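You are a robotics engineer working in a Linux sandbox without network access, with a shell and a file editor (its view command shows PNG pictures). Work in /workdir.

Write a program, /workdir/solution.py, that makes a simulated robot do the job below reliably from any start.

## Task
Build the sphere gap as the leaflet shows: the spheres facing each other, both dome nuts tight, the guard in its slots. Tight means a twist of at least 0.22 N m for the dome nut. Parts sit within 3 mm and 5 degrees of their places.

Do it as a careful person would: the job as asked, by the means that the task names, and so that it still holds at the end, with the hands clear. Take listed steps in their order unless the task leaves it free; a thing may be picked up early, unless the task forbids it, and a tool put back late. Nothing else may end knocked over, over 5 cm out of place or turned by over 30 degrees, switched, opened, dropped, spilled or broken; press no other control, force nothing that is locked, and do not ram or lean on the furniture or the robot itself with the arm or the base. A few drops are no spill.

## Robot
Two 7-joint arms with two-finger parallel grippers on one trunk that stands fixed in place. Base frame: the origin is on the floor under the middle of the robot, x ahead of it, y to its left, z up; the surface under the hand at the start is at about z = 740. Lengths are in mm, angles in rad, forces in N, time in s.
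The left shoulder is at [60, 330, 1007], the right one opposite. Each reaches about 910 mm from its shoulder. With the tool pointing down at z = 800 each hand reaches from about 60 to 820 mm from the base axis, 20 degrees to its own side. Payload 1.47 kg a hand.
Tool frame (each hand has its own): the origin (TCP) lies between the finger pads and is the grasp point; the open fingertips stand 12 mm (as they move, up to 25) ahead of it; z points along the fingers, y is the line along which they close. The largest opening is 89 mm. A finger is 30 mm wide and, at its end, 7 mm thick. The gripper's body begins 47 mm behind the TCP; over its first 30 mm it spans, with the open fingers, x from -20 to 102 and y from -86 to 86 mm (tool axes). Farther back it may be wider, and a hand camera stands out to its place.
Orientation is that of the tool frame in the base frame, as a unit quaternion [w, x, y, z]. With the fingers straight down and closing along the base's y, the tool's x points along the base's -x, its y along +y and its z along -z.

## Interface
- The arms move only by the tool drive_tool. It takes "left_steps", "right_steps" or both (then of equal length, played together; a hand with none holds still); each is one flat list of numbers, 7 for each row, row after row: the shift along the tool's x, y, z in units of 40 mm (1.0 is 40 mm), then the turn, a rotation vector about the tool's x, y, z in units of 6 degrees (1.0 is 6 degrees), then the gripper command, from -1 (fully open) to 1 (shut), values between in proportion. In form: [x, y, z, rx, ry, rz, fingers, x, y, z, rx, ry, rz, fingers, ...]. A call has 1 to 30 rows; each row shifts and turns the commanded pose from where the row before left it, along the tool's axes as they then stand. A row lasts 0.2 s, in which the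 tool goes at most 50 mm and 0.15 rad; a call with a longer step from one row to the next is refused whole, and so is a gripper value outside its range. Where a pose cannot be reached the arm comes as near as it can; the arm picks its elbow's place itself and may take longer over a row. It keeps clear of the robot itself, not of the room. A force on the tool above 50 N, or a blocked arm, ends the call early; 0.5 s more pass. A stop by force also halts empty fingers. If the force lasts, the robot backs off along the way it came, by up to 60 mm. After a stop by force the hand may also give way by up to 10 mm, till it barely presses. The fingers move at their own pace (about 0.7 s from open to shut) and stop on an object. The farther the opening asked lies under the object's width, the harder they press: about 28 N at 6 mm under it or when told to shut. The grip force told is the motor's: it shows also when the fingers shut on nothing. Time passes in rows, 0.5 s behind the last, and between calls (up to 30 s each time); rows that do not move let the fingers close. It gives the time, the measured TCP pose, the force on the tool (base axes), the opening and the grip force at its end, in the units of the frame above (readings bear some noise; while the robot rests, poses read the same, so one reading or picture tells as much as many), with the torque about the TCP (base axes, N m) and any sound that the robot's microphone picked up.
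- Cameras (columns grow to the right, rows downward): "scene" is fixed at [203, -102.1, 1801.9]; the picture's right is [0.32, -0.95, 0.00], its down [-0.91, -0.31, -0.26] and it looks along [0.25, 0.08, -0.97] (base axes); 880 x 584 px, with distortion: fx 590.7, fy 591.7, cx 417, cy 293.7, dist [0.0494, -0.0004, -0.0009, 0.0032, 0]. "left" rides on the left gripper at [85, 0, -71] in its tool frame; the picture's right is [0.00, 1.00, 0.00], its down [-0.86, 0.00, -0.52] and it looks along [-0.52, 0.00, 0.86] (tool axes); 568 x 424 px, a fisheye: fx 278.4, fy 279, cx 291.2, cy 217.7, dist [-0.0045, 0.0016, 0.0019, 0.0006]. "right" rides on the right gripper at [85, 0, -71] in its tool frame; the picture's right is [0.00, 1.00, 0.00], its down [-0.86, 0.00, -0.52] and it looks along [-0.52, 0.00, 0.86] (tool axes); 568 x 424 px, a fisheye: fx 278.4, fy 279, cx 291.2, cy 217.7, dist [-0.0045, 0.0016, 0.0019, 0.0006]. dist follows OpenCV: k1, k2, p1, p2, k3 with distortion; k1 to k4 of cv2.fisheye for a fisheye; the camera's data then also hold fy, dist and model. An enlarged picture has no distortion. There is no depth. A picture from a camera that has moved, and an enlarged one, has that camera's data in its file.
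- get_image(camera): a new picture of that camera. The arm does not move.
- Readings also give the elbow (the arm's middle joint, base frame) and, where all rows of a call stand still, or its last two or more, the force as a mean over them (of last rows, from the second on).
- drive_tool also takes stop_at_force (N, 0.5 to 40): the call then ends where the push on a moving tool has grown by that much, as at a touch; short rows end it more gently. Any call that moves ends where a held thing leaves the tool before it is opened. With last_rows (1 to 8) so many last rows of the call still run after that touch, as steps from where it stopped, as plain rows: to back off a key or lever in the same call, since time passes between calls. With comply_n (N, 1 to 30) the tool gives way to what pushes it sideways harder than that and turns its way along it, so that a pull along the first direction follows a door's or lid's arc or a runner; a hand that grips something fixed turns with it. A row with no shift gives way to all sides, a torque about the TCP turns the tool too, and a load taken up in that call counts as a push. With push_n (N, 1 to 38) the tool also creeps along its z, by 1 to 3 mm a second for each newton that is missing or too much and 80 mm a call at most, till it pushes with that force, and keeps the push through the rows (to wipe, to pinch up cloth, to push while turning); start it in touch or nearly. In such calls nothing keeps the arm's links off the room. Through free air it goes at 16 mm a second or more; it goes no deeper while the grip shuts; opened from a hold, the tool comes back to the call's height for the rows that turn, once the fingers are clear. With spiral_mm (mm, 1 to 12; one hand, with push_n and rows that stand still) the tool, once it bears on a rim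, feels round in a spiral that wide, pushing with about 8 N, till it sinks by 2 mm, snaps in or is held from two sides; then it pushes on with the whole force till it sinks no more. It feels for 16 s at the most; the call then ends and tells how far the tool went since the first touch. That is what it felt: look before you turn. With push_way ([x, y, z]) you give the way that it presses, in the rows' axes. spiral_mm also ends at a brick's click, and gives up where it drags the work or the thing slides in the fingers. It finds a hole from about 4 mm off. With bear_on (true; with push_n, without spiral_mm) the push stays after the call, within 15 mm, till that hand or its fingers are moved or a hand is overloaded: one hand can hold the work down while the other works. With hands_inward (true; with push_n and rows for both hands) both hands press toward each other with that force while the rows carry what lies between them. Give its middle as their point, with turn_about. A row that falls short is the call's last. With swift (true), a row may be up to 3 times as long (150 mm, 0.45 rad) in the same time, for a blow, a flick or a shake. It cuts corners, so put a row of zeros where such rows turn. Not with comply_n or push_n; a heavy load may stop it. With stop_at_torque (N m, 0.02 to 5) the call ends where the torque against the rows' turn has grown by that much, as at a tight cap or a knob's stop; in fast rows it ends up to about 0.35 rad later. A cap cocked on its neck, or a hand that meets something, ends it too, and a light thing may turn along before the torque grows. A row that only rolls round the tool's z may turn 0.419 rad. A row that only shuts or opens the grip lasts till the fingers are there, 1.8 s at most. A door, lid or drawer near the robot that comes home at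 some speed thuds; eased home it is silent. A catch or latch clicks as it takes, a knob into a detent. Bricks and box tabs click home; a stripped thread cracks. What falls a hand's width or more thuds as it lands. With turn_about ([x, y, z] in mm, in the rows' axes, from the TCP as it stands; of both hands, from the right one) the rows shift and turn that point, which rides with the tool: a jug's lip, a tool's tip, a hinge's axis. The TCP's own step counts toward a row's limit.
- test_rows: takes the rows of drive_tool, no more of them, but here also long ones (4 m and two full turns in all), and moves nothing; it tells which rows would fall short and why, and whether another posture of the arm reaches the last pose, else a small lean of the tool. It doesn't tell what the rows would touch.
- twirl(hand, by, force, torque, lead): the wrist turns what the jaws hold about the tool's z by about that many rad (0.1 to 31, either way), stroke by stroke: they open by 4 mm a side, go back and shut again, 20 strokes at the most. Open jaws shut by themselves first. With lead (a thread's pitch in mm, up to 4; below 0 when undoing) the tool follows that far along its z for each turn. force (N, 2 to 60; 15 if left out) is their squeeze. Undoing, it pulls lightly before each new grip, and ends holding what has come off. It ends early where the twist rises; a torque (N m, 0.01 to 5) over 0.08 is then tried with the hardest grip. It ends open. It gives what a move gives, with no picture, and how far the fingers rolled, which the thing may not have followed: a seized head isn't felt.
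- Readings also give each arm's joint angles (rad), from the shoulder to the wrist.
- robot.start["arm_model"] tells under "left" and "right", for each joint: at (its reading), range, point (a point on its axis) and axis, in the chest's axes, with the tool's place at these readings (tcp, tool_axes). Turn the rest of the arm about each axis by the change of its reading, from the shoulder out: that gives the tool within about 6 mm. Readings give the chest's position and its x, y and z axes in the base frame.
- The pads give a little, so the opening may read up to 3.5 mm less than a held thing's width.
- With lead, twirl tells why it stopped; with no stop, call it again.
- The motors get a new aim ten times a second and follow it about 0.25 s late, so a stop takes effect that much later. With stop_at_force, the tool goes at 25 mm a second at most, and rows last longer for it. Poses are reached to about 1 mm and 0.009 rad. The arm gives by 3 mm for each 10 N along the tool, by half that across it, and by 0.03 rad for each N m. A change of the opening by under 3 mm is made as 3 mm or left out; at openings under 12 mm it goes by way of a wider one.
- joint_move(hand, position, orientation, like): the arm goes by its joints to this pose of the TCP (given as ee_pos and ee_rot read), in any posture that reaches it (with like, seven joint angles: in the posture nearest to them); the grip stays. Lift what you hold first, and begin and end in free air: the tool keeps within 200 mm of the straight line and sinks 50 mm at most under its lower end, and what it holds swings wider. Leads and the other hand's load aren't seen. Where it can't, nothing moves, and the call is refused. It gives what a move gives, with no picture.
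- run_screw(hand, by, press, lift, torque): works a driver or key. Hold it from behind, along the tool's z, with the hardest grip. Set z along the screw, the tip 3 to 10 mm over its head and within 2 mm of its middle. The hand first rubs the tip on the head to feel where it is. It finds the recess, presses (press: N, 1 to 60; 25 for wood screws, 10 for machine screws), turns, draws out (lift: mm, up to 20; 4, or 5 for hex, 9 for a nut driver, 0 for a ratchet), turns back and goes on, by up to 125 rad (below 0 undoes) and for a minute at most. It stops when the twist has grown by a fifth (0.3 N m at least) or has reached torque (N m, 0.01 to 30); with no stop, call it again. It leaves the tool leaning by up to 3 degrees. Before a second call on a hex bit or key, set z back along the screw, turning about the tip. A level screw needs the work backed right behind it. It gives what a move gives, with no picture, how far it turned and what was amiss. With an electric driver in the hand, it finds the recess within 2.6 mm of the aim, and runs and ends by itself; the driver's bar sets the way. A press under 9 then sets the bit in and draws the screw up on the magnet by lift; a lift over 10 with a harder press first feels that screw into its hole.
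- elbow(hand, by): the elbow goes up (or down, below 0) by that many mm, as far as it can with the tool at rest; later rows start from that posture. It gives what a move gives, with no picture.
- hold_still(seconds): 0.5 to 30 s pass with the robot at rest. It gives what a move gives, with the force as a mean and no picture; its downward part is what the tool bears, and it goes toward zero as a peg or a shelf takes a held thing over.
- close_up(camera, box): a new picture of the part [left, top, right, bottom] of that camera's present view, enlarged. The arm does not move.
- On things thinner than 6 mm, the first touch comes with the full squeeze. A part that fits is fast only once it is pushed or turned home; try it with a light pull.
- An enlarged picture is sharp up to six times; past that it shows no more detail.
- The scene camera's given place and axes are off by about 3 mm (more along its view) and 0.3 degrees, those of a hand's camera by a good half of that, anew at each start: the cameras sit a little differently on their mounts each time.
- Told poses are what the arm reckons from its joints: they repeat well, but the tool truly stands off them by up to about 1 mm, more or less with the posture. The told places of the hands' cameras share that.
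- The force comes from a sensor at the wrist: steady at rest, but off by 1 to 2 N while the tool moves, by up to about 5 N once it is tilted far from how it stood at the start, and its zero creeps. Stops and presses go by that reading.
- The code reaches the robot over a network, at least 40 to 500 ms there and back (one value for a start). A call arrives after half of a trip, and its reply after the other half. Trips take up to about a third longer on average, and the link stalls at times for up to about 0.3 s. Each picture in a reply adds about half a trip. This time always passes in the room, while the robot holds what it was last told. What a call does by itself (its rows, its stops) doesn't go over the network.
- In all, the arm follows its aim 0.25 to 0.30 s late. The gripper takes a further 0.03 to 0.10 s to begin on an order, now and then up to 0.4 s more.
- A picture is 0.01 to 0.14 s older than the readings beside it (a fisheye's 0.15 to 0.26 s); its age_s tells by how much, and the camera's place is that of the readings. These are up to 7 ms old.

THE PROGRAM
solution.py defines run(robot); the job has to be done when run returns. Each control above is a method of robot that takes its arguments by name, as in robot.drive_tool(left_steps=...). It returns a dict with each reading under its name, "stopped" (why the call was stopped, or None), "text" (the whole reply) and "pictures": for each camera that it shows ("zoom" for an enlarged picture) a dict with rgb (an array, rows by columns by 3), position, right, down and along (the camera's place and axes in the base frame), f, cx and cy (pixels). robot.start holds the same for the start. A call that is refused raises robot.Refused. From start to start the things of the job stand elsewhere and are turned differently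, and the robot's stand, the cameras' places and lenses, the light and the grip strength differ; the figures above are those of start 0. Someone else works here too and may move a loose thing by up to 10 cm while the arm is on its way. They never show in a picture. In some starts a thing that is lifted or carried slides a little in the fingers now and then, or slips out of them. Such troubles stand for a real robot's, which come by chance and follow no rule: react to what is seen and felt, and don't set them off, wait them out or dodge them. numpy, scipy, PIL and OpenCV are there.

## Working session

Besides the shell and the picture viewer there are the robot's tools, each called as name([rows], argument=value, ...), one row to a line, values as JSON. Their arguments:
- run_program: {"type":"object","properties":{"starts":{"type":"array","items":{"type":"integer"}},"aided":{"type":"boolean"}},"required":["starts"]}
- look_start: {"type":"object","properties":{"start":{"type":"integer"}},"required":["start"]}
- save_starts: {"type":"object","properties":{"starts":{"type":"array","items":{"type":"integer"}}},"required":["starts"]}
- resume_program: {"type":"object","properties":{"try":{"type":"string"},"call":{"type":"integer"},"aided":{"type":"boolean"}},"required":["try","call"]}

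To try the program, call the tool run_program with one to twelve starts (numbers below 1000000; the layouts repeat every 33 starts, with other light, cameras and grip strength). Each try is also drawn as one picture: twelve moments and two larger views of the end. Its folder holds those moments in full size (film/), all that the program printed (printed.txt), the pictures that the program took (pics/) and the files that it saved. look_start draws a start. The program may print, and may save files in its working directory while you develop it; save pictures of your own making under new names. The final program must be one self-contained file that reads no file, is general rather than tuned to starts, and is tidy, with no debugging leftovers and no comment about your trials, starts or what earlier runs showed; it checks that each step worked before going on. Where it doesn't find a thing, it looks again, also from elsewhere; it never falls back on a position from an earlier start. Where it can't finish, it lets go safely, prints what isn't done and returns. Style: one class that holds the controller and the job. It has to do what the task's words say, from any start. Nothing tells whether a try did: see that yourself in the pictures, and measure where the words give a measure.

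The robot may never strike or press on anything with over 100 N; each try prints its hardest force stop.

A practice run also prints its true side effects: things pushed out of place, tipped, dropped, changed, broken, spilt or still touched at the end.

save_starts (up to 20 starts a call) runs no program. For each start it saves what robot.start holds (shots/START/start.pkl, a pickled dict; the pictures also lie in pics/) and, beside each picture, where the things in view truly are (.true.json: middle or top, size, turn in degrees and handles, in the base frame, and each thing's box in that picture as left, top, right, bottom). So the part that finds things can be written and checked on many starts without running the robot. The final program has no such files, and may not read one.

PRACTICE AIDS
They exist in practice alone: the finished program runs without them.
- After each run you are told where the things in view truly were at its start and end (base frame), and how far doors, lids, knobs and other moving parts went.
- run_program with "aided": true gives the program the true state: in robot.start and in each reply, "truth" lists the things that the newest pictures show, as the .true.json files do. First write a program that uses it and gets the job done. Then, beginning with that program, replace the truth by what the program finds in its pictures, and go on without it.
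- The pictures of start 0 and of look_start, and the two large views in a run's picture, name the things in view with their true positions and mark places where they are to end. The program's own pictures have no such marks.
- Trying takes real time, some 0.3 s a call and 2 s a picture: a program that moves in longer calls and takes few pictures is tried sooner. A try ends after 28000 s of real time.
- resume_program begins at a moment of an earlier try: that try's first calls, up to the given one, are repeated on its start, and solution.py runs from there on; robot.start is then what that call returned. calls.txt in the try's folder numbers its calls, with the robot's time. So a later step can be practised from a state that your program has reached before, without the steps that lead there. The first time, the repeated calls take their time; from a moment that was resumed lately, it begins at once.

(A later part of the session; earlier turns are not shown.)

```bash
cd /workdir && cat dev/c_see.py dev/d_find.py
```

```text
# ---------------------------------------------------------------- pictures

def pixels(view, points):
    """Where points of the base frame show in a view."""
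    camera = view.camera.astype(points.dtype)
    x, y, z = np.moveaxis((points - camera[:3, 3]) @ camera[:3, :3], -1, 0)
    if view.lens is None:
        scale = 1 / np.maximum(z, 1.0)
    else:
        radius = np.sqrt(x * x + y * y + 1e-6)
        angle, bend = np.arctan2(radius, z), 0.0
        for term in view.lens[::-1]:
            bend = (bend + term) * angle * angle
        scale = angle * (1 + bend) / radius
    return np.stack([x * scale * view.focus[0] + view.centre[0], y * scale * view.focus[1] + view.centre[1]], -1)


def sampled(image, places):
    """The image's values at pixel places; zero outside it."""
    flat = places.reshape(-1, 2).astype(np.float32)
    rows = np.pad(flat, ((0, 512 - len(flat) % 512), (0, 0))).reshape(-1, 512, 2)
    values = cv2.remap(image, rows, None, cv2.INTER_LINEAR)
    return values.reshape(-1, *image.shape[2:])[:len(flat)].reshape(places.shape[:-1] + image.shape[2:])


def in_sight(view, points, others=()):
    """Which points lie in the picture, hidden neither by the hand nor by other things."""
    eye = view.camera[:3, 3]
    free = sampled(view.valid, pixels(view, points)) > 0.99
    for solids, frame, grow in [(view.hand, view.tool, 1.5)] + [
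            (item.shape.opaque, item.frame, 0.0) for item in [*others, *view.screens]]:
        back = inverse(frame)
        free[free] = ~hidden(solids, carry(back, points[free]), carry(back, eye[None]), grow)
    return free


def outline(model, frame, view, others=()):
    """The edges of a thing that a view shows. For the hand's own parts, others is None."""
    line = seen_edges(model, carry(inverse(frame), view.camera[None, :3, 3]))
    places = carry(frame, line.places)
    keep = line.rim if others is None else in_sight(view, places, others)
    return Record(places=places[keep], across=line.across[keep] @ frame[:3, :3].T, weights=line.weights[keep])


def edge_marks(model, frame, view, others, reach):
    """Looks across each edge of a thing for the steps in the picture, up to reach mm away."""
    line = outline(model, frame, view, others)
    middle = pixels(view, line.places)
    step = pixels(view, line.places + line.across) - middle
    line.grain = 1 / np.maximum(length(step), 1e-3)
    if not len(middle):
        return None
    count = int(np.clip(reach / np.median(line.grain), 3, 45)) + 2
    offsets = np.arange(-count, count + 1.0)
    step = unit(step)
    places = middle[:, None] + offsets[:, None] * step[:, None]
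    beside = step[:, None, ::-1] * (-1.5, 1.5)
    tones = sum(sampled(view.tones, places + k * beside) for k in (-1, 0, 1)) / 3
    slope = length(tones[:, 2:] - tones[:, :-2])
    slope *= sampled(view.valid, places[:, 1:-1]) > 0.99
    low, peak, high = slope[:, :-2], slope[:, 1:-1], slope[:, 2:]
    crest = (peak > low) & (peak >= high)
    shift = np.clip((high - low) / (2 * (2 * peak - low - high) + 1e-9), -0.5, 0.5)
    line.offsets = (offsets[2:-2] + shift) * line.grain[:, None]
    line.strength = crest * peak ** 2 / (peak ** 2 + view.faint ** 2)
    return line


def pulled(line, moved, width):
    """Where the nearby steps draw each edge, and how firmly."""
    gaps = line.offsets - moved[:, None]
    width = np.hypot(width, 0.7 * line.grain)[:, None]
    pull = line.strength ** 2 * np.exp(-0.5 * (gaps / width) ** 2)
    total = pull.sum(1)
    return (pull * gaps).sum(1) / (total + 1e-9), total / (total + 0.25)


def levers(line, frame):
    """How far each edge moves across itself for a small shift and turn of a frame."""
    arms = (line.places - frame[:3, 3]) @ frame[:3, :3]
    across = line.across @ frame[:3, :3]
    return np.c_[across, np.cross(arms, across)]


def fitted(model, frame, views, others=(), reach=6.0, slack=(10, 10, 10, 0.2, 0.2, 0.2), pivot=None):
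    """Moves a thing till its edges lie on the pictures' steps. The slack says how far it may
    shift and turn along the axes of the pivot. Gives the pose and the share of edges met."""
    pivot = frame if pivot is None else pivot
    held, stiff = inverse(pivot) @ frame, np.diag(1 / np.array(slack, float) ** 2)
    total, met = np.zeros(6), 0.0
    for span in (reach, reach / 2, min(reach / 3, 2.0)):
        now = pivot @ pose(total[:3], total[3:])
        lines = [line for line in (edge_marks(model, now @ held, view, others, span)
                                   for view in views) if line]
        if not lines:
            return frame, 0.0
        gains, change = [levers(line, now) for line in lines], np.zeros(6)
        for width in np.geomspace(span / 2, span / 6, 6):
            matrix, drive = stiff.copy(), -stiff @ (total + change)
            for line, gain in zip(lines, gains):
                gaps, line.firm = pulled(line, gain @ change, width)
                weights = line.firm * line.weights / (4 * (0.25 + line.grain ** 2))
                matrix += gain.T @ (gain * weights[:, None])
                drive += gain.T @ (weights * gaps)
            change += np.linalg.solve(matrix, drive)
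        total += change
        met = sum(line.firm @ line.weights for line in lines) / sum(line.weights.sum() for line in lines)
    return pivot @ pose(total[:3], total[3:]) @ held, met


def camera_mount(base, wide_views, base_views):
    """How a hand's camera sits off its told place, from its own fingers nearby and the base afar."""
    stiff = np.diag(1 / np.array([1.5, 1.5, 2, 0.002, 0.002, 0.002, 5, 5, 0.3, 5e-4, 5e-4, 0.03]) ** 2)
    total = np.zeros(12)
    for width in np.geomspace(2.5, 0.5, 8):
        mount, frame = pose(total[:3], total[3:6]), base @ pose(total[6:9], total[9:])
        matrix, drive = stiff.copy(), -stiff @ total
        for views, kind, trust in ((wide_views, "open fingers", 0.3), (base_views, "base", 0.05)):
            for view in views:
                view.camera, fixed = view.told @ mount, kind == "base"
                line = edge_marks(SHAPES[kind], frame if fixed else view.tool, view,
                                  () if fixed else None, 3.5 * width)
                if line:
                    gaps, firm = pulled(line, np.zeros(len(line.places)), width)
                    weights = trust * firm * line.weights / (4 * (0.25 + line.grain ** 2))
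                    gain = np.c_[-levers(line, view.camera), fixed * levers(line, frame)]
                    matrix += gain.T @ (gain * weights[:, None])
                    drive += gain.T @ (weights * gaps)
        total += np.linalg.solve(matrix, drive)
    return pose(total[:3], total[3:6]), base @ pose(total[6:9], total[9:])


# ---------------------------------------------------------------- the hand

def tip_lead(opening):
    """How far the fingertips stand ahead of the TCP."""
    return float(np.interp(opening, (0, 22, 34, 50, 70, 89), (25.1, 25.4, 24.8, 23, 19, 12.3)))


def hand_pieces(opening):
    """The gripper in its tool frame: the two pads first, the camera and its stalk last."""
    inner, tip = opening / 2, tip_lead(opening)
    knee_y = np.interp(opening, (0, 34, 89), (53, 69, 87))
    knee_z = np.interp(opening, (0, 34, 89), (-33, -42, -60))
    fingers = [block("black", x, sorted(side * np.array(y)), z) for x, y, z in (
        (16, (inner, inner + 7), (tip - 40, tip)),
        (8, (inner + 5, inner + 14.5), (tip - 45, tip - 8.5)),
        (14, (inner + 1, inner + 20), (-50, tip - 40)),
        (10, (inner + 15, inner + 36), (-70, tip - 50)),
        (8, (45, knee_y), (-90, knee_z))) for side in (1, -1)]
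    return fingers + [
        block("paper", (-19, 31), 53, (-85, -47)), block("paper", (-30, 37), 53, (-150, -85)),
        block("black", (-57, -30), 18, (-122, -81)), drum("paper", 40, (-300, -150)),
        block("black", (35, 80), 6, (-128, -88)), block("black", (74, 112), 15, (-101, -65))]


def make_view(picture, tool, opening):
    camera = pose(picture["position"])
    axes = np.array([picture[key] for key in ("right", "down", "along")], float).T
    camera[:3, :3] = Rotation.from_matrix(axes).as_matrix()
    rgb = np.asarray(picture["rgb"], np.float32)
    wide = picture.get("model") == "fisheye"
    logs = np.log(cv2.GaussianBlur(rgb, (0, 0), 0.7) + 12)
    tones = np.dstack([logs.mean(2), 1.5 * (logs[..., 0] - logs[..., 1]), 1.2 * (logs[..., 1] - logs[..., 2])])
    valid = np.zeros(rgb.shape[:2], np.float32)
    valid[2:-2, 2:-2] = 1
    centre = float(picture["cx"]), float(picture["cy"])
    if wide:
        valid *= length(np.dstack(np.mgrid[:len(valid), :valid.shape[1]][::-1]) - centre) < 280
    slopes = length(tones[2:] - tones[:-2])
    return Record(camera=camera, told=camera, tool=tool, hand=packed(hand_pieces(opening)[:-2]),
                  focus=(float(picture["f"]), float(picture.get("fy", picture["f"]))), centre=centre,
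                  lens=[float(term) for term in picture["dist"]] if wide else None, tones=tones, valid=valid,
                  screens=[], faint=0.04 + 2 * float(np.median(slopes)), rgb=picture["rgb"])


# ---------------------------------------------------------------- finding things by their paints

HAND = shape(hand_pieces(FULL_OPENING)[:-5], 6)


def grid(xs, ys, z=TABLE):
    return np.stack(np.meshgrid(xs, ys, [z]), -1).reshape(-1, 3).astype(float)


def table_tones(view, middle):
    """The tones that a view shows where the table should be."""
    ground = grid(middle[0] + np.arange(-180, 130, 8), middle[1] + np.arange(-280, 281, 8))
    return sampled(view.tones, pixels(view, ground[in_sight(view, ground)]))


def table_tint(views, middle):
    """The commonest tint on the table: the colour cast of the camera that took the views."""
    tints = np.concatenate([table_tones(view, middle)[:, 1:] for view in views])
    tint = np.median(tints, 0)
    for width in (0.2, 0.1, 0.05, 0.03, 0.02):
        tint = np.average(tints, 0, np.exp(-0.5 * (length(tints - tint) / width) ** 2) + 1e-12)
    return tint


def covered(view, points, pieces):
    """The pixels within the outline of each group of points."""
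    mask = np.zeros(view.valid.shape, np.uint8)
    places = np.clip(pixels(view, points), -3000, 3000).astype(np.int32)
    for piece in np.unique(pieces):
        cv2.fillConvexPoly(mask, cv2.convexHull(places[pieces == piece]), 1)
    return cv2.dilate(mask, np.ones((3, 3), np.uint8)) > 0


def read_paints(view, tint, middle):
    """Notes for each pixel of a view how likely it shows each paint."""
    tones = table_tones(view, middle)
    grey = tones[length(tones[:, 1:] - tint) < 0.04, 0]
    level = np.median(grey if len(grey) > 20 else view.tones[..., 0])
    light, red, yellow = np.moveaxis(view.tones - np.float32([level, *tint]), -1, 0)
    odds = []
    for mean, spread, a, b, along, across in PAINTS.values():
        cos, sin = (float(f(np.arctan2(b, a))) for f in (np.cos, np.sin))
        miss = (((light - mean) / spread) ** 2 + (((red - a) * cos + (yellow - b) * sin) / along) ** 2
                + (((yellow - b) * cos - (red - a) * sin) / across) ** 2)
        odds.append((1 + miss / 8) ** -5.5 / (spread * along * across) ** 0.7)
    odds = np.array(odds)
    view.paints = np.float16(odds / (odds.sum(0) + 2))
    view.claimed = np.full(light.shape, 0.15, np.float32)
    view.open = view.valid * ~covered(view, carry(view.tool, HAND.skin), HAND.parts)
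    across, down = (cv2.Sobel(view.tones, -1, *order) / 4 for order in ((1, 0), (0, 1)))
    steps = np.array([((across * np.cos(angle) + down * np.sin(angle)) ** 2).sum(-1)
                      for angle in np.arange(8) * np.pi / 8], np.float32)
    steps = steps / (steps + view.faint ** 2) * (steps / (steps.max(0) + 1e-9)) ** 3
    view.steps = np.float16([cv2.GaussianBlur(step, (0, 0), 0.8) for step in steps])


def claim(thing, views):
    """Marks the pixels that a thing explains, so that they speak for no other thing."""
    model = thing.shape
    points = carry(thing.frame, model.skin)
    for view in views:
        rim = np.zeros(view.open.size, np.uint8)
        rim[cells(view, pixels(view, outline(model, thing.frame, view).places))] = 1
        view.steps[:, cv2.dilate(rim.reshape(view.open.shape), np.ones((3, 3), np.uint8)) > 0] *= 0.3
        for paint in np.unique(model.paints):
            chosen = model.paints == paint
            mask = covered(view, points[chosen], model.parts[chosen])
            if thing.kind == "leaflet" or thing.fixed and thing.kind in ("post", "electrode", "nut"):
                view.open[mask] *= 0.2
                view.claimed[mask] = np.maximum(view.claimed[mask], 0.6 * view.paints[1:, mask].max(0))
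            else:
                view.claimed[mask] = np.maximum(view.claimed[mask], view.paints[paint][mask])


def cells(view, places):
    """The running numbers of the pixels at these places."""
    height, width = view.open.shape
    return (np.clip(places[..., 1] + 0.5, 0, height - 1).astype(np.int32) * width
            + np.clip(places[..., 0] + 0.5, 0, width - 1).astype(np.int32))


def likeness(model, frames, views, stride=1, edges=0.7):
    """How well the paints and the edges of a thing in each of many poses agree with the views."""
    probes, frames = model.probes, frames.astype(np.float32)
    points, paints = carry(frames, probes.places[::stride]), probes.paints[::stride]
    gain, weight = 0.0, 0.015 * len(paints) * len(views)
    met, count = 0.0, 5.0 * len(views)
    for view in views:
        rays = np.einsum("nk,nkj->nj", view.camera[:3, 3] - points.mean(1), frames[:, :3, :3])
        sides, at = (rays @ SIDES.T).argmax(1), cells(view, pixels(view, points))
        share = probes.weights[sides, ::stride] * view.open.take(at)
        fresh = view.paints.take(paints * view.open.size + at) - view.claimed.take(at)
        gain += (share * np.maximum(fresh, np.where(share > 0, -0.15, 0))).sum(1)
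        weight += np.maximum(share, 0).sum(1)
        if edges:
            inner, outer = np.split(pixels(view, carry(frames, probes.rims[sides])), 2, axis=1)
            ways = np.round(np.arctan2(*(outer - inner).T[::-1]).T * 8 / np.pi).astype(np.int32) % 8
            at = cells(view, inner)
            met += (view.open.take(at) * view.steps.take(ways * view.open.size + at)).sum(1)
            count += view.open.take(at).sum(1)
    return gain / weight + edges * met / count


def shaken(known, frames, steps):
    """Poses shifted and turned about the thing's plainest spot."""
    pivots = poses(carry(frames, np.array([known.spot]))[:, 0], (0, 0, 0))
    return pivots @ poses(steps[:, :3], steps[:, 3:]) @ inverse(pivots) @ frames


def climbed(known, model, frame, views, boldness=1.0):
    """The pose nearby with the best likeness; on the way the thing is tried turned all round."""
    chance, frames, tries = np.random.default_rng(0), frame[None], np.arange(72)
    for scale in (0.8, None, 0.5, 0.3, None, 0.4, 0.2, 0.1):
        steps = (scale or 0.15) * boldness * chance.normal(size=(72, 6)) * known.spread
        if scale:
            parents = frames[tries % len(frames)]
        else:
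            axis = UP if known.round else frames[0, :3, 2]
            parents = shaken(known, frames[:1], np.outer(tries * known.swing, np.r_[0, 0, 0, axis]))
        frames = np.r_[frames, shaken(known, parents, steps)]
        lowest = carry(frames, model.skin[::9])[..., 2].min(1)
        scores = likeness(model, frames, views, 2) - 0.03 * np.maximum(TABLE - 1 - lowest, 0)
        frames = frames[np.argsort(-scores)[:5]]
    return frames[0]


def candidates(kind, places, views, count):
    """The most promising poses of a kind of thing that rests at one of the places, best first."""
    model, known, chance, found = SHAPES[kind], KINDS[kind], np.random.default_rng(0), []
    for rest, yaws in known.rests:
        rest = pose(-carry(rest, model.middle[None])[0] * (1, 1, 0)) @ rest
        frames = poses(places, (0, 0, 0)) @ np.array([spin("z", yaw) @ rest for yaw in yaws])[:, None]
        scores = np.concatenate([likeness(model, row, views, 9, 0) for row in frames])
        frames = frames.reshape(-1, 4, 4)[np.argsort(-scores)[:400]]
        frames = np.tile(frames, (4, 1, 1))
        frames = shaken(known, frames, 0.6 * chance.normal(size=(len(frames), 6)) * known.spread)
        scores, middles = likeness(model, frames, views, 4), carry(frames, model.middle[None])[:, 0]
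        for _ in range(count):
            best = scores.argmax()
            found.append(climbed(known, model, frames[best], views))
            scores[length(middles - middles[best]) < 2.5 * known.step] -= 0.15
    return np.array(found)[np.argsort(-likeness(model, np.array(found), views))]


def habits(step, spread, rests, spot=0, swing=5, round=False):
    """How a kind of thing is looked for: the grid's step, the spread of trials, the ways it rests
    (tilt, roll, height, yaws) and the place of its plainest spot along its axis."""
    return Record(step=step, spread=np.array(spread), spot=(0, 0, spot), swing=np.radians(swing), round=round,
                  rests=[(raised(spin("y", tilt) @ spin("z", roll), height), range(*yaws))
                         for tilt, roll, height, yaws in rests])


KINDS = {
    "base": habits(16, (8, 8, 0, 0, 0, 0.1), [(0, 0, 0, (0, 180, 12))], swing=0),
    "leaflet": habits(24, (12, 30, 0, 0, 0, 0.06), [(30, -90, 0, (-40, 41, 8))], swing=0),
    "holder": habits(24, (12, 12, 0, 0, 0, 0.12), [(0, 0, 0, (0, 360, 15))], swing=180),
    "guard": habits(14, (7, 7, 2, 0, 0, 0.15), [
        (0, 0, 0, (0, 180, 15)), (90, 90, 34, (0, 360, 20)), (90, 0, 40, (0, 360, 20))], spot=84),
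    "post": habits(16, (7, 7, 7, 0.15, 0.15, 0.2), [
        (0, 0, 4, (0, 180, 45)), (90, 45, 22, (0, 360, 24)), (50, 45, 6, (0, 360, 30))], spot=104),
    "electrode": habits(16, (7, 7, 7, 0.12, 0.12, 0.15), [
        (86, 0, 18, (0, 360, 20)), (90, 0, 34, (0, 360, 20))], spot=50, round=True),
    "nut": habits(10, (5, 5, 4, 0, 0, 0), [(0, 0, 3, (1,))], spot=10, round=True),
}


def painted(views, middle):
    for hand in HANDS:
        mine = [view for view in views if view.side == hand]
        tint = table_tint(mine, middle)
        for view in mine:
            read_paints(view, tint, middle)
    return views
```

```bash
cd /workdir && cat dev/e_plan.py
```

```text
# ---------------------------------------------------------------- where things belong

STEPS = {"post": 2, "electrode": 2, "nut": 2, "guard": 1}
POST_SEAT, ROD_HEIGHT, NUT_HEIGHT, NUT_TRAVEL, GUARD_SEAT = 16.0, 111.0, 120.0, 4.0, 14.0
ENTRY = {"post": 18.0, "electrode": 18.0, "nut": 4.0, "guard": 9.0}


def thing(kind, frame, fixed=False, model=None):
    """Something on the bench. A fixed one is not to be moved: furniture or a part in its seat."""
    return Record(kind=kind, shape=model or SHAPES[kind], frame=frame, fixed=fixed, tight=False, views=[])


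def middle_of(item):
    return carry(item.frame, item.shape.middle[None])[0]


def nearness(item, places):
    """How near a thing comes to any of the places, seen from above."""
    points = np.array([place.frame[:2, 3] for place in places])
    return length(carry(item.frame, item.shape.cloud)[:, None, :2] - points).min()


def settle(item):
    """Sets a thing that all but stands upright quite so, and one that all but rests on the table on it."""
    if item.kind == "electrode":
        item.frame[2, 3] += np.clip(TABLE - carry(item.frame, item.shape.skin)[:, 2].min(), 0, 3.5)
    elif item.kind != "leaflet" and tilt_of(item.frame[:3, 2]) < (15 if item.kind == "nut" else 4):
        pivot = pose(middle_of(item))
        item.frame = pivot @ pose(turn=np.cross(item.frame[:3, 2], UP)) @ inverse(pivot) @ item.frame
        if item.frame[2, 3] < TABLE + 3:
            item.frame[2, 3] = TABLE


def tilt_of(axes):
    """The angle in degrees between the vertical and these directions."""
    return np.degrees(np.arccos(np.clip(axes[..., 2], -1, 1)))


def seats(kind, base, things):
    """Where parts of a kind belong, each place with the thing that bears it there."""
    if kind == "guard":
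        return [Record(frame=raised(base.frame, GUARD_SEAT), bearer=base)]
    found = []
    for side in (1, -1):
        socket = base.frame @ pose((side * SOCKET_X, 0, POST_SEAT)) @ spin("z", 90 + side * 90)
        if kind == "post":
            found.append(Record(frame=socket, bearer=base))
        for post in things:
            if kind != "post" and post.kind == "post" and post.fixed and sits(post, socket, 3):
                top = post.frame @ spin("z", 180 * (post.frame[:3, 0] @ socket[:3, 0] < 0))
                rod = pose(UP * ROD_HEIGHT) @ spin("y", 90)
                found.append(Record(frame=top @ (rod if kind == "electrode" else pose(UP * NUT_HEIGHT)), bearer=post))
    return found


def sits(part, frame, slack=1.0):
    """Whether a part is at the given place, allowing for its symmetry and a nut's travel."""
    miss = middle_of(part) - carry(frame, part.shape.middle[None])[0]
    off, askew = inverse(frame) @ part.frame, 0.0
    if part.kind == "nut":
        miss[2] -= np.clip(miss[2], -NUT_TRAVEL, 0)
    else:
        askew = max(tilt_of(off[:3, 2]), 0 if KINDS[part.kind].round else np.degrees(abs(off[1, 0])))
    return max(length(miss[:2]) / 2.5, abs(miss[2]) / 4, askew / 4) < slack


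def open_seats(kind, base, things):
    return [seat for seat in seats(kind, base, things)
            if not any(part.kind == kind and part.fixed and sits(part, seat.frame, 3) for part in things)]


def things_in(views, base, before):
    """All things that the views show. Seated parts that still show keep what was known of them."""
    claim(base, views)
    things = [base] + [part for part in before if part.fixed and part.kind in STEPS and
                       likeness(part.shape, part.frame[None], views)[0] > (0.4 if part.kind == "nut" else 0.18)]
    for part in things[1:]:
        claim(part, views)
    for kind in ("leaflet", "holder", "guard", "post", "electrode", "nut"):
        model, known = SHAPES[kind], KINDS[kind]
        count = STEPS.get(kind, 1) - sum(item.kind == kind for item in things)
        if not count:
            continue
        places = carry(base.frame, grid(np.arange(-410, 361, known.step), np.arange(-290, 221, known.step), 0))
        likely = (open_seats(kind, base, things) if kind in STEPS else []) + [old for old in before if old.kind == kind]
        frames = [*candidates(kind, places, views, 2 * count + 1),
                  *(climbed(known, model, place.frame, views, 0.3) for place in likely)]
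        for _ in range(count):
            scores = likeness(model, np.array(frames), views)
            if scores.max() < 0.27:
                break
            item = thing(kind, frames.pop(scores.argmax()), kind not in STEPS)
            item.frame, _ = fitted(model, item.frame, views, things, 5,
                                   known.spread + (0, 0, 0.3, 0.002, 0.002, 0.002), pose(middle_of(item)))
            settle(item)
            things.append(item)
            claim(item, views)
    return things


def studied(part, wide_views, others):
    """The pose of a part that is not upright, tried in its enlarged views with all rolls."""
    slack, pivot = (5, 5, 5, 0.15, 0.15, 0.15), pose(middle_of(part))
    trials = [fitted(part.shape, part.frame @ pose(UP * along) @ spin("z", roll), part.views, others, 7, slack, pivot)
              for roll in range(0, 1 if KINDS[part.kind].round else 180, 20) for along in (-7, 0, 7)]
    frame = max(trials, key=lambda trial: trial[1])[0]
    return fitted(part.shape, frame, part.views + wide_views, others, 3, slack, pivot)[0]


def way_up(nut, view, others):
    """The pose of a nut that may stand or lie on its dome, judged by the strong edges in a close view."""
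    view = Record(**{**vars(view), "faint": 2.5 * view.faint, "tones": cv2.GaussianBlur(view.tones, (0, 0), 1.5)})
    pivot, trials = pose(middle_of(nut)), []
    for tilt, step, lean in ((0, 360, 0.003), (100, 24, 0.25), (125, 30, 0.25), (150, 36, 0.25), (180, 360, 0.1)):
        for yaw in range(0, 360, step):
            frame = pivot @ spin("z", yaw) @ spin("y", tilt) @ pose(-nut.shape.middle)
            frame, met = fitted(nut.shape, frame, [view], others, 7, (5, 5, 2, lean, lean, lean), pivot)
            trials.append((frame, met - 0.01 * max(TABLE - 3 - carry(frame, nut.shape.skin)[:, 2].min(), 0)))
    frame = max(trials, key=lambda trial: trial[1] + 0.03 * (trial is trials[0]))[0]
    return nut.frame if tilt_of((inverse(nut.frame) @ frame)[:3, 2]) < 10 else frame


def level_roll(frame):
    """The turn about a frame's z, in degrees, that brings its y level or, if it is upright, square."""
    x, y = (0.02, 0, 1) @ frame[:3, :2]
    return np.degrees(np.arctan2(y, x))


def alike(part, frame):
    """The poses in which a part looks as it does in the given one."""
    if KINDS[part.kind].round:
        rolls = level_roll(frame) - level_roll(part.frame) + np.arange(0, 360, 15)
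    else:
        rolls = np.array([0, 180])
    return frame @ poses((0, 0, 0), np.outer(np.radians(rolls), UP))


def parking(part, base, things, lean=None):
    """Free places on the table for a part, at its usual rest or with a lean, and their costs."""
    spots = carry(base.frame, grid(np.arange(-280, 281, 20), np.arange(-60, 161, 20), 0))
    others = [item for item in things if item is not part]
    outlines = cKDTree(np.concatenate([carry(item.frame, item.shape.cloud)[:, :2] for item in others]))
    costs = (length(spots - middle_of(part)) + length(spots - base.frame[:3, 3])) / 250
    costs += (np.maximum(110 - outlines.query(spots[:, :2])[0], 0) / 30) ** 2
    costs[length(spots - base.frame[:3, 3]) < 130] = np.inf
    rest = spin("y", -lean) @ spin("z", -level_roll(part.frame)) if lean else KINDS[part.kind].rests[0][0]
    rest = pose(-carry(rest, part.shape.middle[None])[0]) @ rest
    rest = raised(rest, (5 if lean and part.kind == "nut" else 0) - carry(rest, part.shape.skin)[:, 2].min())
    found = []
    for _ in range(14):
        best = costs.argmin()
        for yaw in range(0, 360, 20):
            frame = pose(spots[best]) @ spin("z", yaw) @ rest
            points = carry(frame, part.shape.cloud[::5])
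            on_table = (np.abs(carry(inverse(base.frame), points)[:, :2] - (0, 40)) < (310, 160)).all()
            if on_table and outlines.query(points[:, :2])[0].min() > 20:
                found.append(Record(frame=frame, bearer=None, cost=costs[best]))
        costs[length(spots - spots[best]) < 50] = np.inf
    return found


# ---------------------------------------------------------------- room for the hand

MARGINS = {"base": 2.0, "holder": 2.5, "leaflet": 5.0, "next bench": 3.0, "hand": 10.0}
HOVER, TRAVEL_HEIGHT, MOST_TILT, LEVEL = 70.0, TABLE + 225, 62.0, 92.0
NUT_WIDTH, NUT_OPENING = 33.4, 44.0

# Places along the part's axis, width, ways round it, pitches, depths on the pads, cost, good for seating.
ALL_ROUND = range(0, 360, 15)
GRIPS = {
    "post": [((98.5,), 24.0, (0, 180), (0, 15, 30, 45), (7.5,), 0.0, True),
             ((98.5,), 24.0, (0, 180), (60, 75, 90), (12,), 0.5, False),
             ((98.5,), 52.0, (90, 270), (0, 15, 30, 45), (9, 5), 1.5, True),
             ((68.8, 75.0, 55.8), 37.6, ALL_ROUND, (45, 60, 75, 90, 120), (9, 13, 6), 1.0, False)],
    "electrode": [((-45.0, -51.0), 23.6, ALL_ROUND, (-90, -75, -105, -60, -120), (9, 6, 4), 0.0, True),
                  ((2.0, 9.0, -11.0), 9.6, ALL_ROUND, (-90, -70, -110), (9, 6, 4), 1.5, False),
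                  ((50.0,), 39.7, ALL_ROUND, (-90, -70, -110), (12,), 6.0, False)],
    "nut": [((9.5,), NUT_WIDTH, ALL_ROUND, (0, 15, 30), (7, 3.5), 0.0, True),
            ((12.0,), NUT_WIDTH, ALL_ROUND, (75, 90), (6, 4), 1.0, False),
            ((6.0,), NUT_WIDTH, ALL_ROUND, (135, 150), (6,), 1.0, False)],
    "guard": [((135.0,), 68.0, (0, 180), (0, 15, 30), (12,), 0.0, True),
              ((135.0, 110.0), 68.0, (0, 180), (45, 60, 75, 90), (12, -10), 1.0, False),
              ((135.0,), 80.0, (90, 270), (45, 60, 75, 90), (12,), 2.0, False),
              ((157.0,), 21.6, ALL_ROUND, (0, 25, 45, 90), (7,), 3.0, False)],
}


def grips_on(part, seating, lean):
    """The ways to hold a part that is to be set down with a lean: the tool's pose in the
    part's frame, the width and a cost, which counts the tool's least tilt at the end too."""
    found = []
    for alongs, width, ways, pitches, depths, cost, good in GRIPS[part.kind]:
        first = level_roll(part.frame) if ways is ALL_ROUND else 0
        for along, way, pitch, depth in product(alongs, ways, sorted({*pitches, *-np.array(pitches)}), depths):
            tool = (pose(UP * along) @ spin("z", first + way) @ spin("y", pitch) @ DOWNWARD
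                    @ pose(UP * (depth - tip_lead(width))))
            tilt, later = tilt_of(-(part.frame @ tool)[:3, 2]), abs(abs(pitch) - lean)
            if tilt < MOST_TILT and later < LEVEL and (good or not seating):
                flaws = 0.3 * (pitch not in pitches) + 0.8 * depths.index(depth) + 1.2 * (along != alongs[0])
                found.append(Record(tool=tool, width=width, depth=depth, later=later,
                                    cost=cost + flaws + (tilt ** 2 + later ** 2) / 625))
    return sorted(found, key=lambda grip: grip.cost)


@lru_cache(maxsize=None)
def hand_solids(width, opening, swept=0.0):
    """The room that the hand takes between two openings, and as it backs off by swept mm."""
    solids = packed(hand_pieces(width) + (hand_pieces(opening)[:10] if opening != width else []))
    solids.middle[:, 2] -= swept / 2
    solids.half[:, 2] += swept / 2
    return solids


def scenery(things, care=1.0):
    """Things as points, with the margin that is to be kept from each thing and from the table."""
    clouds = [carry(item.frame, item.shape.cloud) for item in things]
    margins = [MARGINS.get(item.kind, 2.0 if item.fixed else 4.0) for item in things]
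    return Record(points=np.concatenate(clouds), margins=care * np.array(margins + [1.5]),
                  owners=np.repeat(np.arange(len(things)), [len(cloud) for cloud in clouds]),
                  loose=np.array([not item.fixed for item in things] + [False]))


def gaps(solids, frame, scene, far=40.0):
    """The gap between solids in a frame and each thing of a scene; the table comes last."""
    local = (scene.points - frame[:3, 3]) @ frame[:3, :3]
    low, high = (solids.middle - solids.half).min(0), (solids.middle + solids.half).max(0)
    near = ((local > low - far) & (local < high + far)).all(1)
    result = np.full(len(scene.margins), far)
    np.minimum.at(result, scene.owners[near], distance(solids, local[near]))
    drop = solids.half * np.abs(frame[2, :3])
    drop = length(drop * solids.round) + (drop * ~solids.round).sum(1)
    result[-1] = (carry(frame, solids.middle)[:, 2] - drop).min() - TABLE
    return result


def crowding(solids, frame, scene):
    """A cost for how near solids come to things; infinite within a margin."""
    room = gaps(solids, frame, scene) / scene.margins - 1
    return np.inf if room.min() < 0 else 0.6 * np.minimum(scene.margins, 5) @ np.maximum(1 - room / 3, 0) ** 2


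def picks(part, scene, seating, lean):
    """The grips for which there is room round a part, the cheapest first."""
    found, itself = [], scenery([part])
    for grip in grips_on(part, seating, lean):
        tool, options = part.frame @ grip.tool, []
        if len(found) > 12 and grip.cost > np.median([pick.cost for pick in found]) + 3:
            break
        if gaps(hand_solids(grip.width, grip.width), tool, itself, 2.0)[0] < -1.5:
            continue
        for spare, cost in ((20, 0.0), (11, 1.5), (7, 3.5)):
            opening = min(grip.width + spare, FULL_OPENING)
            if gaps(hand_solids(opening, opening, HOVER), tool, itself, 5.0)[0] > 2.5:
                options.append((cost + crowding(hand_solids(grip.width, opening, HOVER), tool, scene), opening))
        if options and min(options)[0] < np.inf:
            found.append(Record(**{**vars(grip), "cost": grip.cost + min(options)[0]}, opening=min(options)[1]))
    return sorted(found, key=lambda pick: pick.cost)


# ---------------------------------------------------------------- ways for the arm

def backed(tool, by):
    return tool @ pose(-UP * by)


def leg(arm, joints, start, end):
    """The straight way between two tool poses that the arm can go, or None."""
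    swing = wrapped(lean_and_yaw(end)[1] - lean_and_yaw(start)[1])
    for laps in (0, -int(np.sign(swing))):
        extent = length(end[:3, 3] - start[:3, 3]) + 120 * abs(swing + 2 * np.pi * laps)
        path = between(start, end, np.linspace(0, 1, 3 + int(extent / 16)), laps)
        reached, room = follow(arm, joints, path[::-3][::-1])
        if room > 0.12:
            return Record(path=path, laps=laps, joints=reached, end=end)
    return None


def forearm_is_clear(arm, joints, scene):
    points = carry(arm.chest, arm_state(arm, joints)[1])
    line = np.r_[np.linspace(points[3], points[5], 6), points[6:]]
    return line[:, 2].min() > TABLE + 70 and length(scene.points[::3, None] - line).min() > 70


def stays_clear(bodies, path, scene, spare=None):
    """Whether bodies that ride with the tool keep clear along a path: by spare mm more than the
    margins or, without that, no less than at the path's lower end, its bearers there aside."""
    for solids, offset in bodies:
        if spare is None:
            least = gaps(solids, min(path[0], path[-1], key=lambda tool: tool[2, 3]) @ offset, scene)
            least = np.where(~scene.loose & (least < 1), -np.inf, np.minimum(least - 1.5, scene.margins))
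        else:
            least = scene.margins + spare
        if any((gaps(solids, tool @ offset, scene) < least).any() for tool in path):
            return False
    return True


def route(arm, joints, start, end, bodies, scene, lifts=(0, 0), height=0.0):
    """A way up, across and down again as three legs, as near to the given height as may be."""
    floors, too_high = (start[2, 3] + lifts[0], end[2, 3] + lifts[1]), [np.inf]
    tops = np.arange(min(floors), max(*floors, TABLE + 370), 18.0)
    for top in tops[np.argsort(np.abs(tops - height - 9))]:
        corners = [raised(tool, max(top, floor) - tool[2, 3]) for tool, floor in zip((start, end), floors)]
        if top > min(too_high) or len(too_high) > 3 or not stays_clear(bodies, corners, scene, 10):
            continue
        legs = [Record(joints=joints, end=start)]
        for corner in corners + [end]:
            legs.append(legs[-1] and leg(arm, legs[-1].joints, legs[-1].end, corner))
        if not legs[-1]:
            too_high.append(top)
        elif stays_clear(bodies, legs[2].path, scene, 10):
            upright = [between(one.path[0], one.end, np.linspace(0, 1, 2 * len(one.path))) for one in legs[1::2]]
            return legs[1:] if all(stays_clear(bodies, path, scene) for path in upright) else None
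    return None


def within_reach(arm, tools):
    """A quick test: not too far out, and the camera not turned right at the shoulder."""
    ways = carry(tools, np.array([(0, 0, -247.0)]))[..., 0, :] - carry(arm.chest, arm.points[:1])[0]
    return (length(ways) < 715) & ((unit(ways * (1, 1, 0)) * tools[..., :3, 0]).sum(-1) > -0.96)


def set_downs(arm, part, grip, places, scene, trials, most=4):
    """The best ways to set a part, held by a grip, at one of the places."""
    frames = np.concatenate([alike(part, place.frame) for place in places])
    owners = np.repeat(np.arange(len(places)), len(frames) // len(places))
    tools, start = frames @ grip.tool, part.frame @ grip.tool
    tilts = tilt_of(-tools[:, :3, 2])
    costs = (np.array([getattr(place, "cost", 0.0) for place in places])[owners] + (tilts ** 2 - grip.later ** 2) / 625
             + 0.2 * (1 - tools[:, :3, 0] @ start[:3, 0]) + length(tools[:, :3, 3] - start[:3, 3]) / 400)
    costs[(tilts > LEVEL) | ~within_reach(arm, tools)] = np.inf
    solids, found = hand_solids(grip.width, min(grip.width + 12, FULL_OPENING), HOVER), []
    for index in np.argsort(costs)[:trials]:
        if costs[index] < np.inf and len(found) < most:
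            cost = costs[index] + crowding(solids, tools[index], scene)
            if cost < np.inf and (gaps(part.shape.solids, frames[index], scene) > 4)[scene.loose].all():
                found.append(Record(place=places[owners[index]], frame=frames[index], cost=cost))
    return sorted(found, key=lambda option: option.cost)


def carrying(arm, joints, part, grip, option, scene):
    """The legs on which a held part goes to its place, if the hand can also leave it there."""
    start, end = part.frame @ grip.tool, option.frame @ grip.tool
    bodies = [(hand_solids(grip.width, grip.width), np.eye(4)), (part.shape.solids, inverse(grip.tool))]
    legs = route(arm, joints, start, end, bodies, scene, (25, ENTRY[part.kind] + 22))
    if legs and forearm_is_clear(arm, legs[-1].joints, scene) and leg(arm, legs[-1].joints, end, backed(end, HOVER)):
        return legs
    return None


def fetching(arm, joints, tool, part, grip, scene, everything):
    """The legs on which the empty hand gets to hover before a part, and the last one in to it."""
    goal = part.frame @ grip.tool
    bodies = [(hand_solids(grip.opening, FULL_OPENING), np.eye(4))]
    legs = route(arm, joints, tool, backed(goal, HOVER), bodies, everything, height=TRAVEL_HEIGHT)
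    last = legs and leg(arm, legs[-1].joints, backed(goal, HOVER), goal)
    return legs + [last] if last and forearm_is_clear(arm, last.joints, scene) else None


def over_nut(nut, yaw, height):
    """The tool upright over a nut on its stud, with the fingertips that high over the nut's seat."""
    height += TABLE + POST_SEAT + NUT_HEIGHT - NUT_TRAVEL + tip_lead(NUT_WIDTH)
    return pose((*nut.frame[:2, 3], height)) @ spin("z", yaw) @ DOWNWARD


def resting_pose(hand, base, arm, ahead=-150, aside=340, yaw=294):
    """A pose high over the bench, from the base's middle; the right hand mirrors the left."""
    shoulder, side = carry(arm.chest, arm.points[:1])[0, :2], HANDS[hand]
    way = base[:2] + (ahead, side * aside) - shoulder
    place = shoulder + unit(way) * np.clip(length(way), 260, 590)
    return pose((*place, TABLE + 335)) @ spin("z", side * yaw) @ DOWNWARD
```

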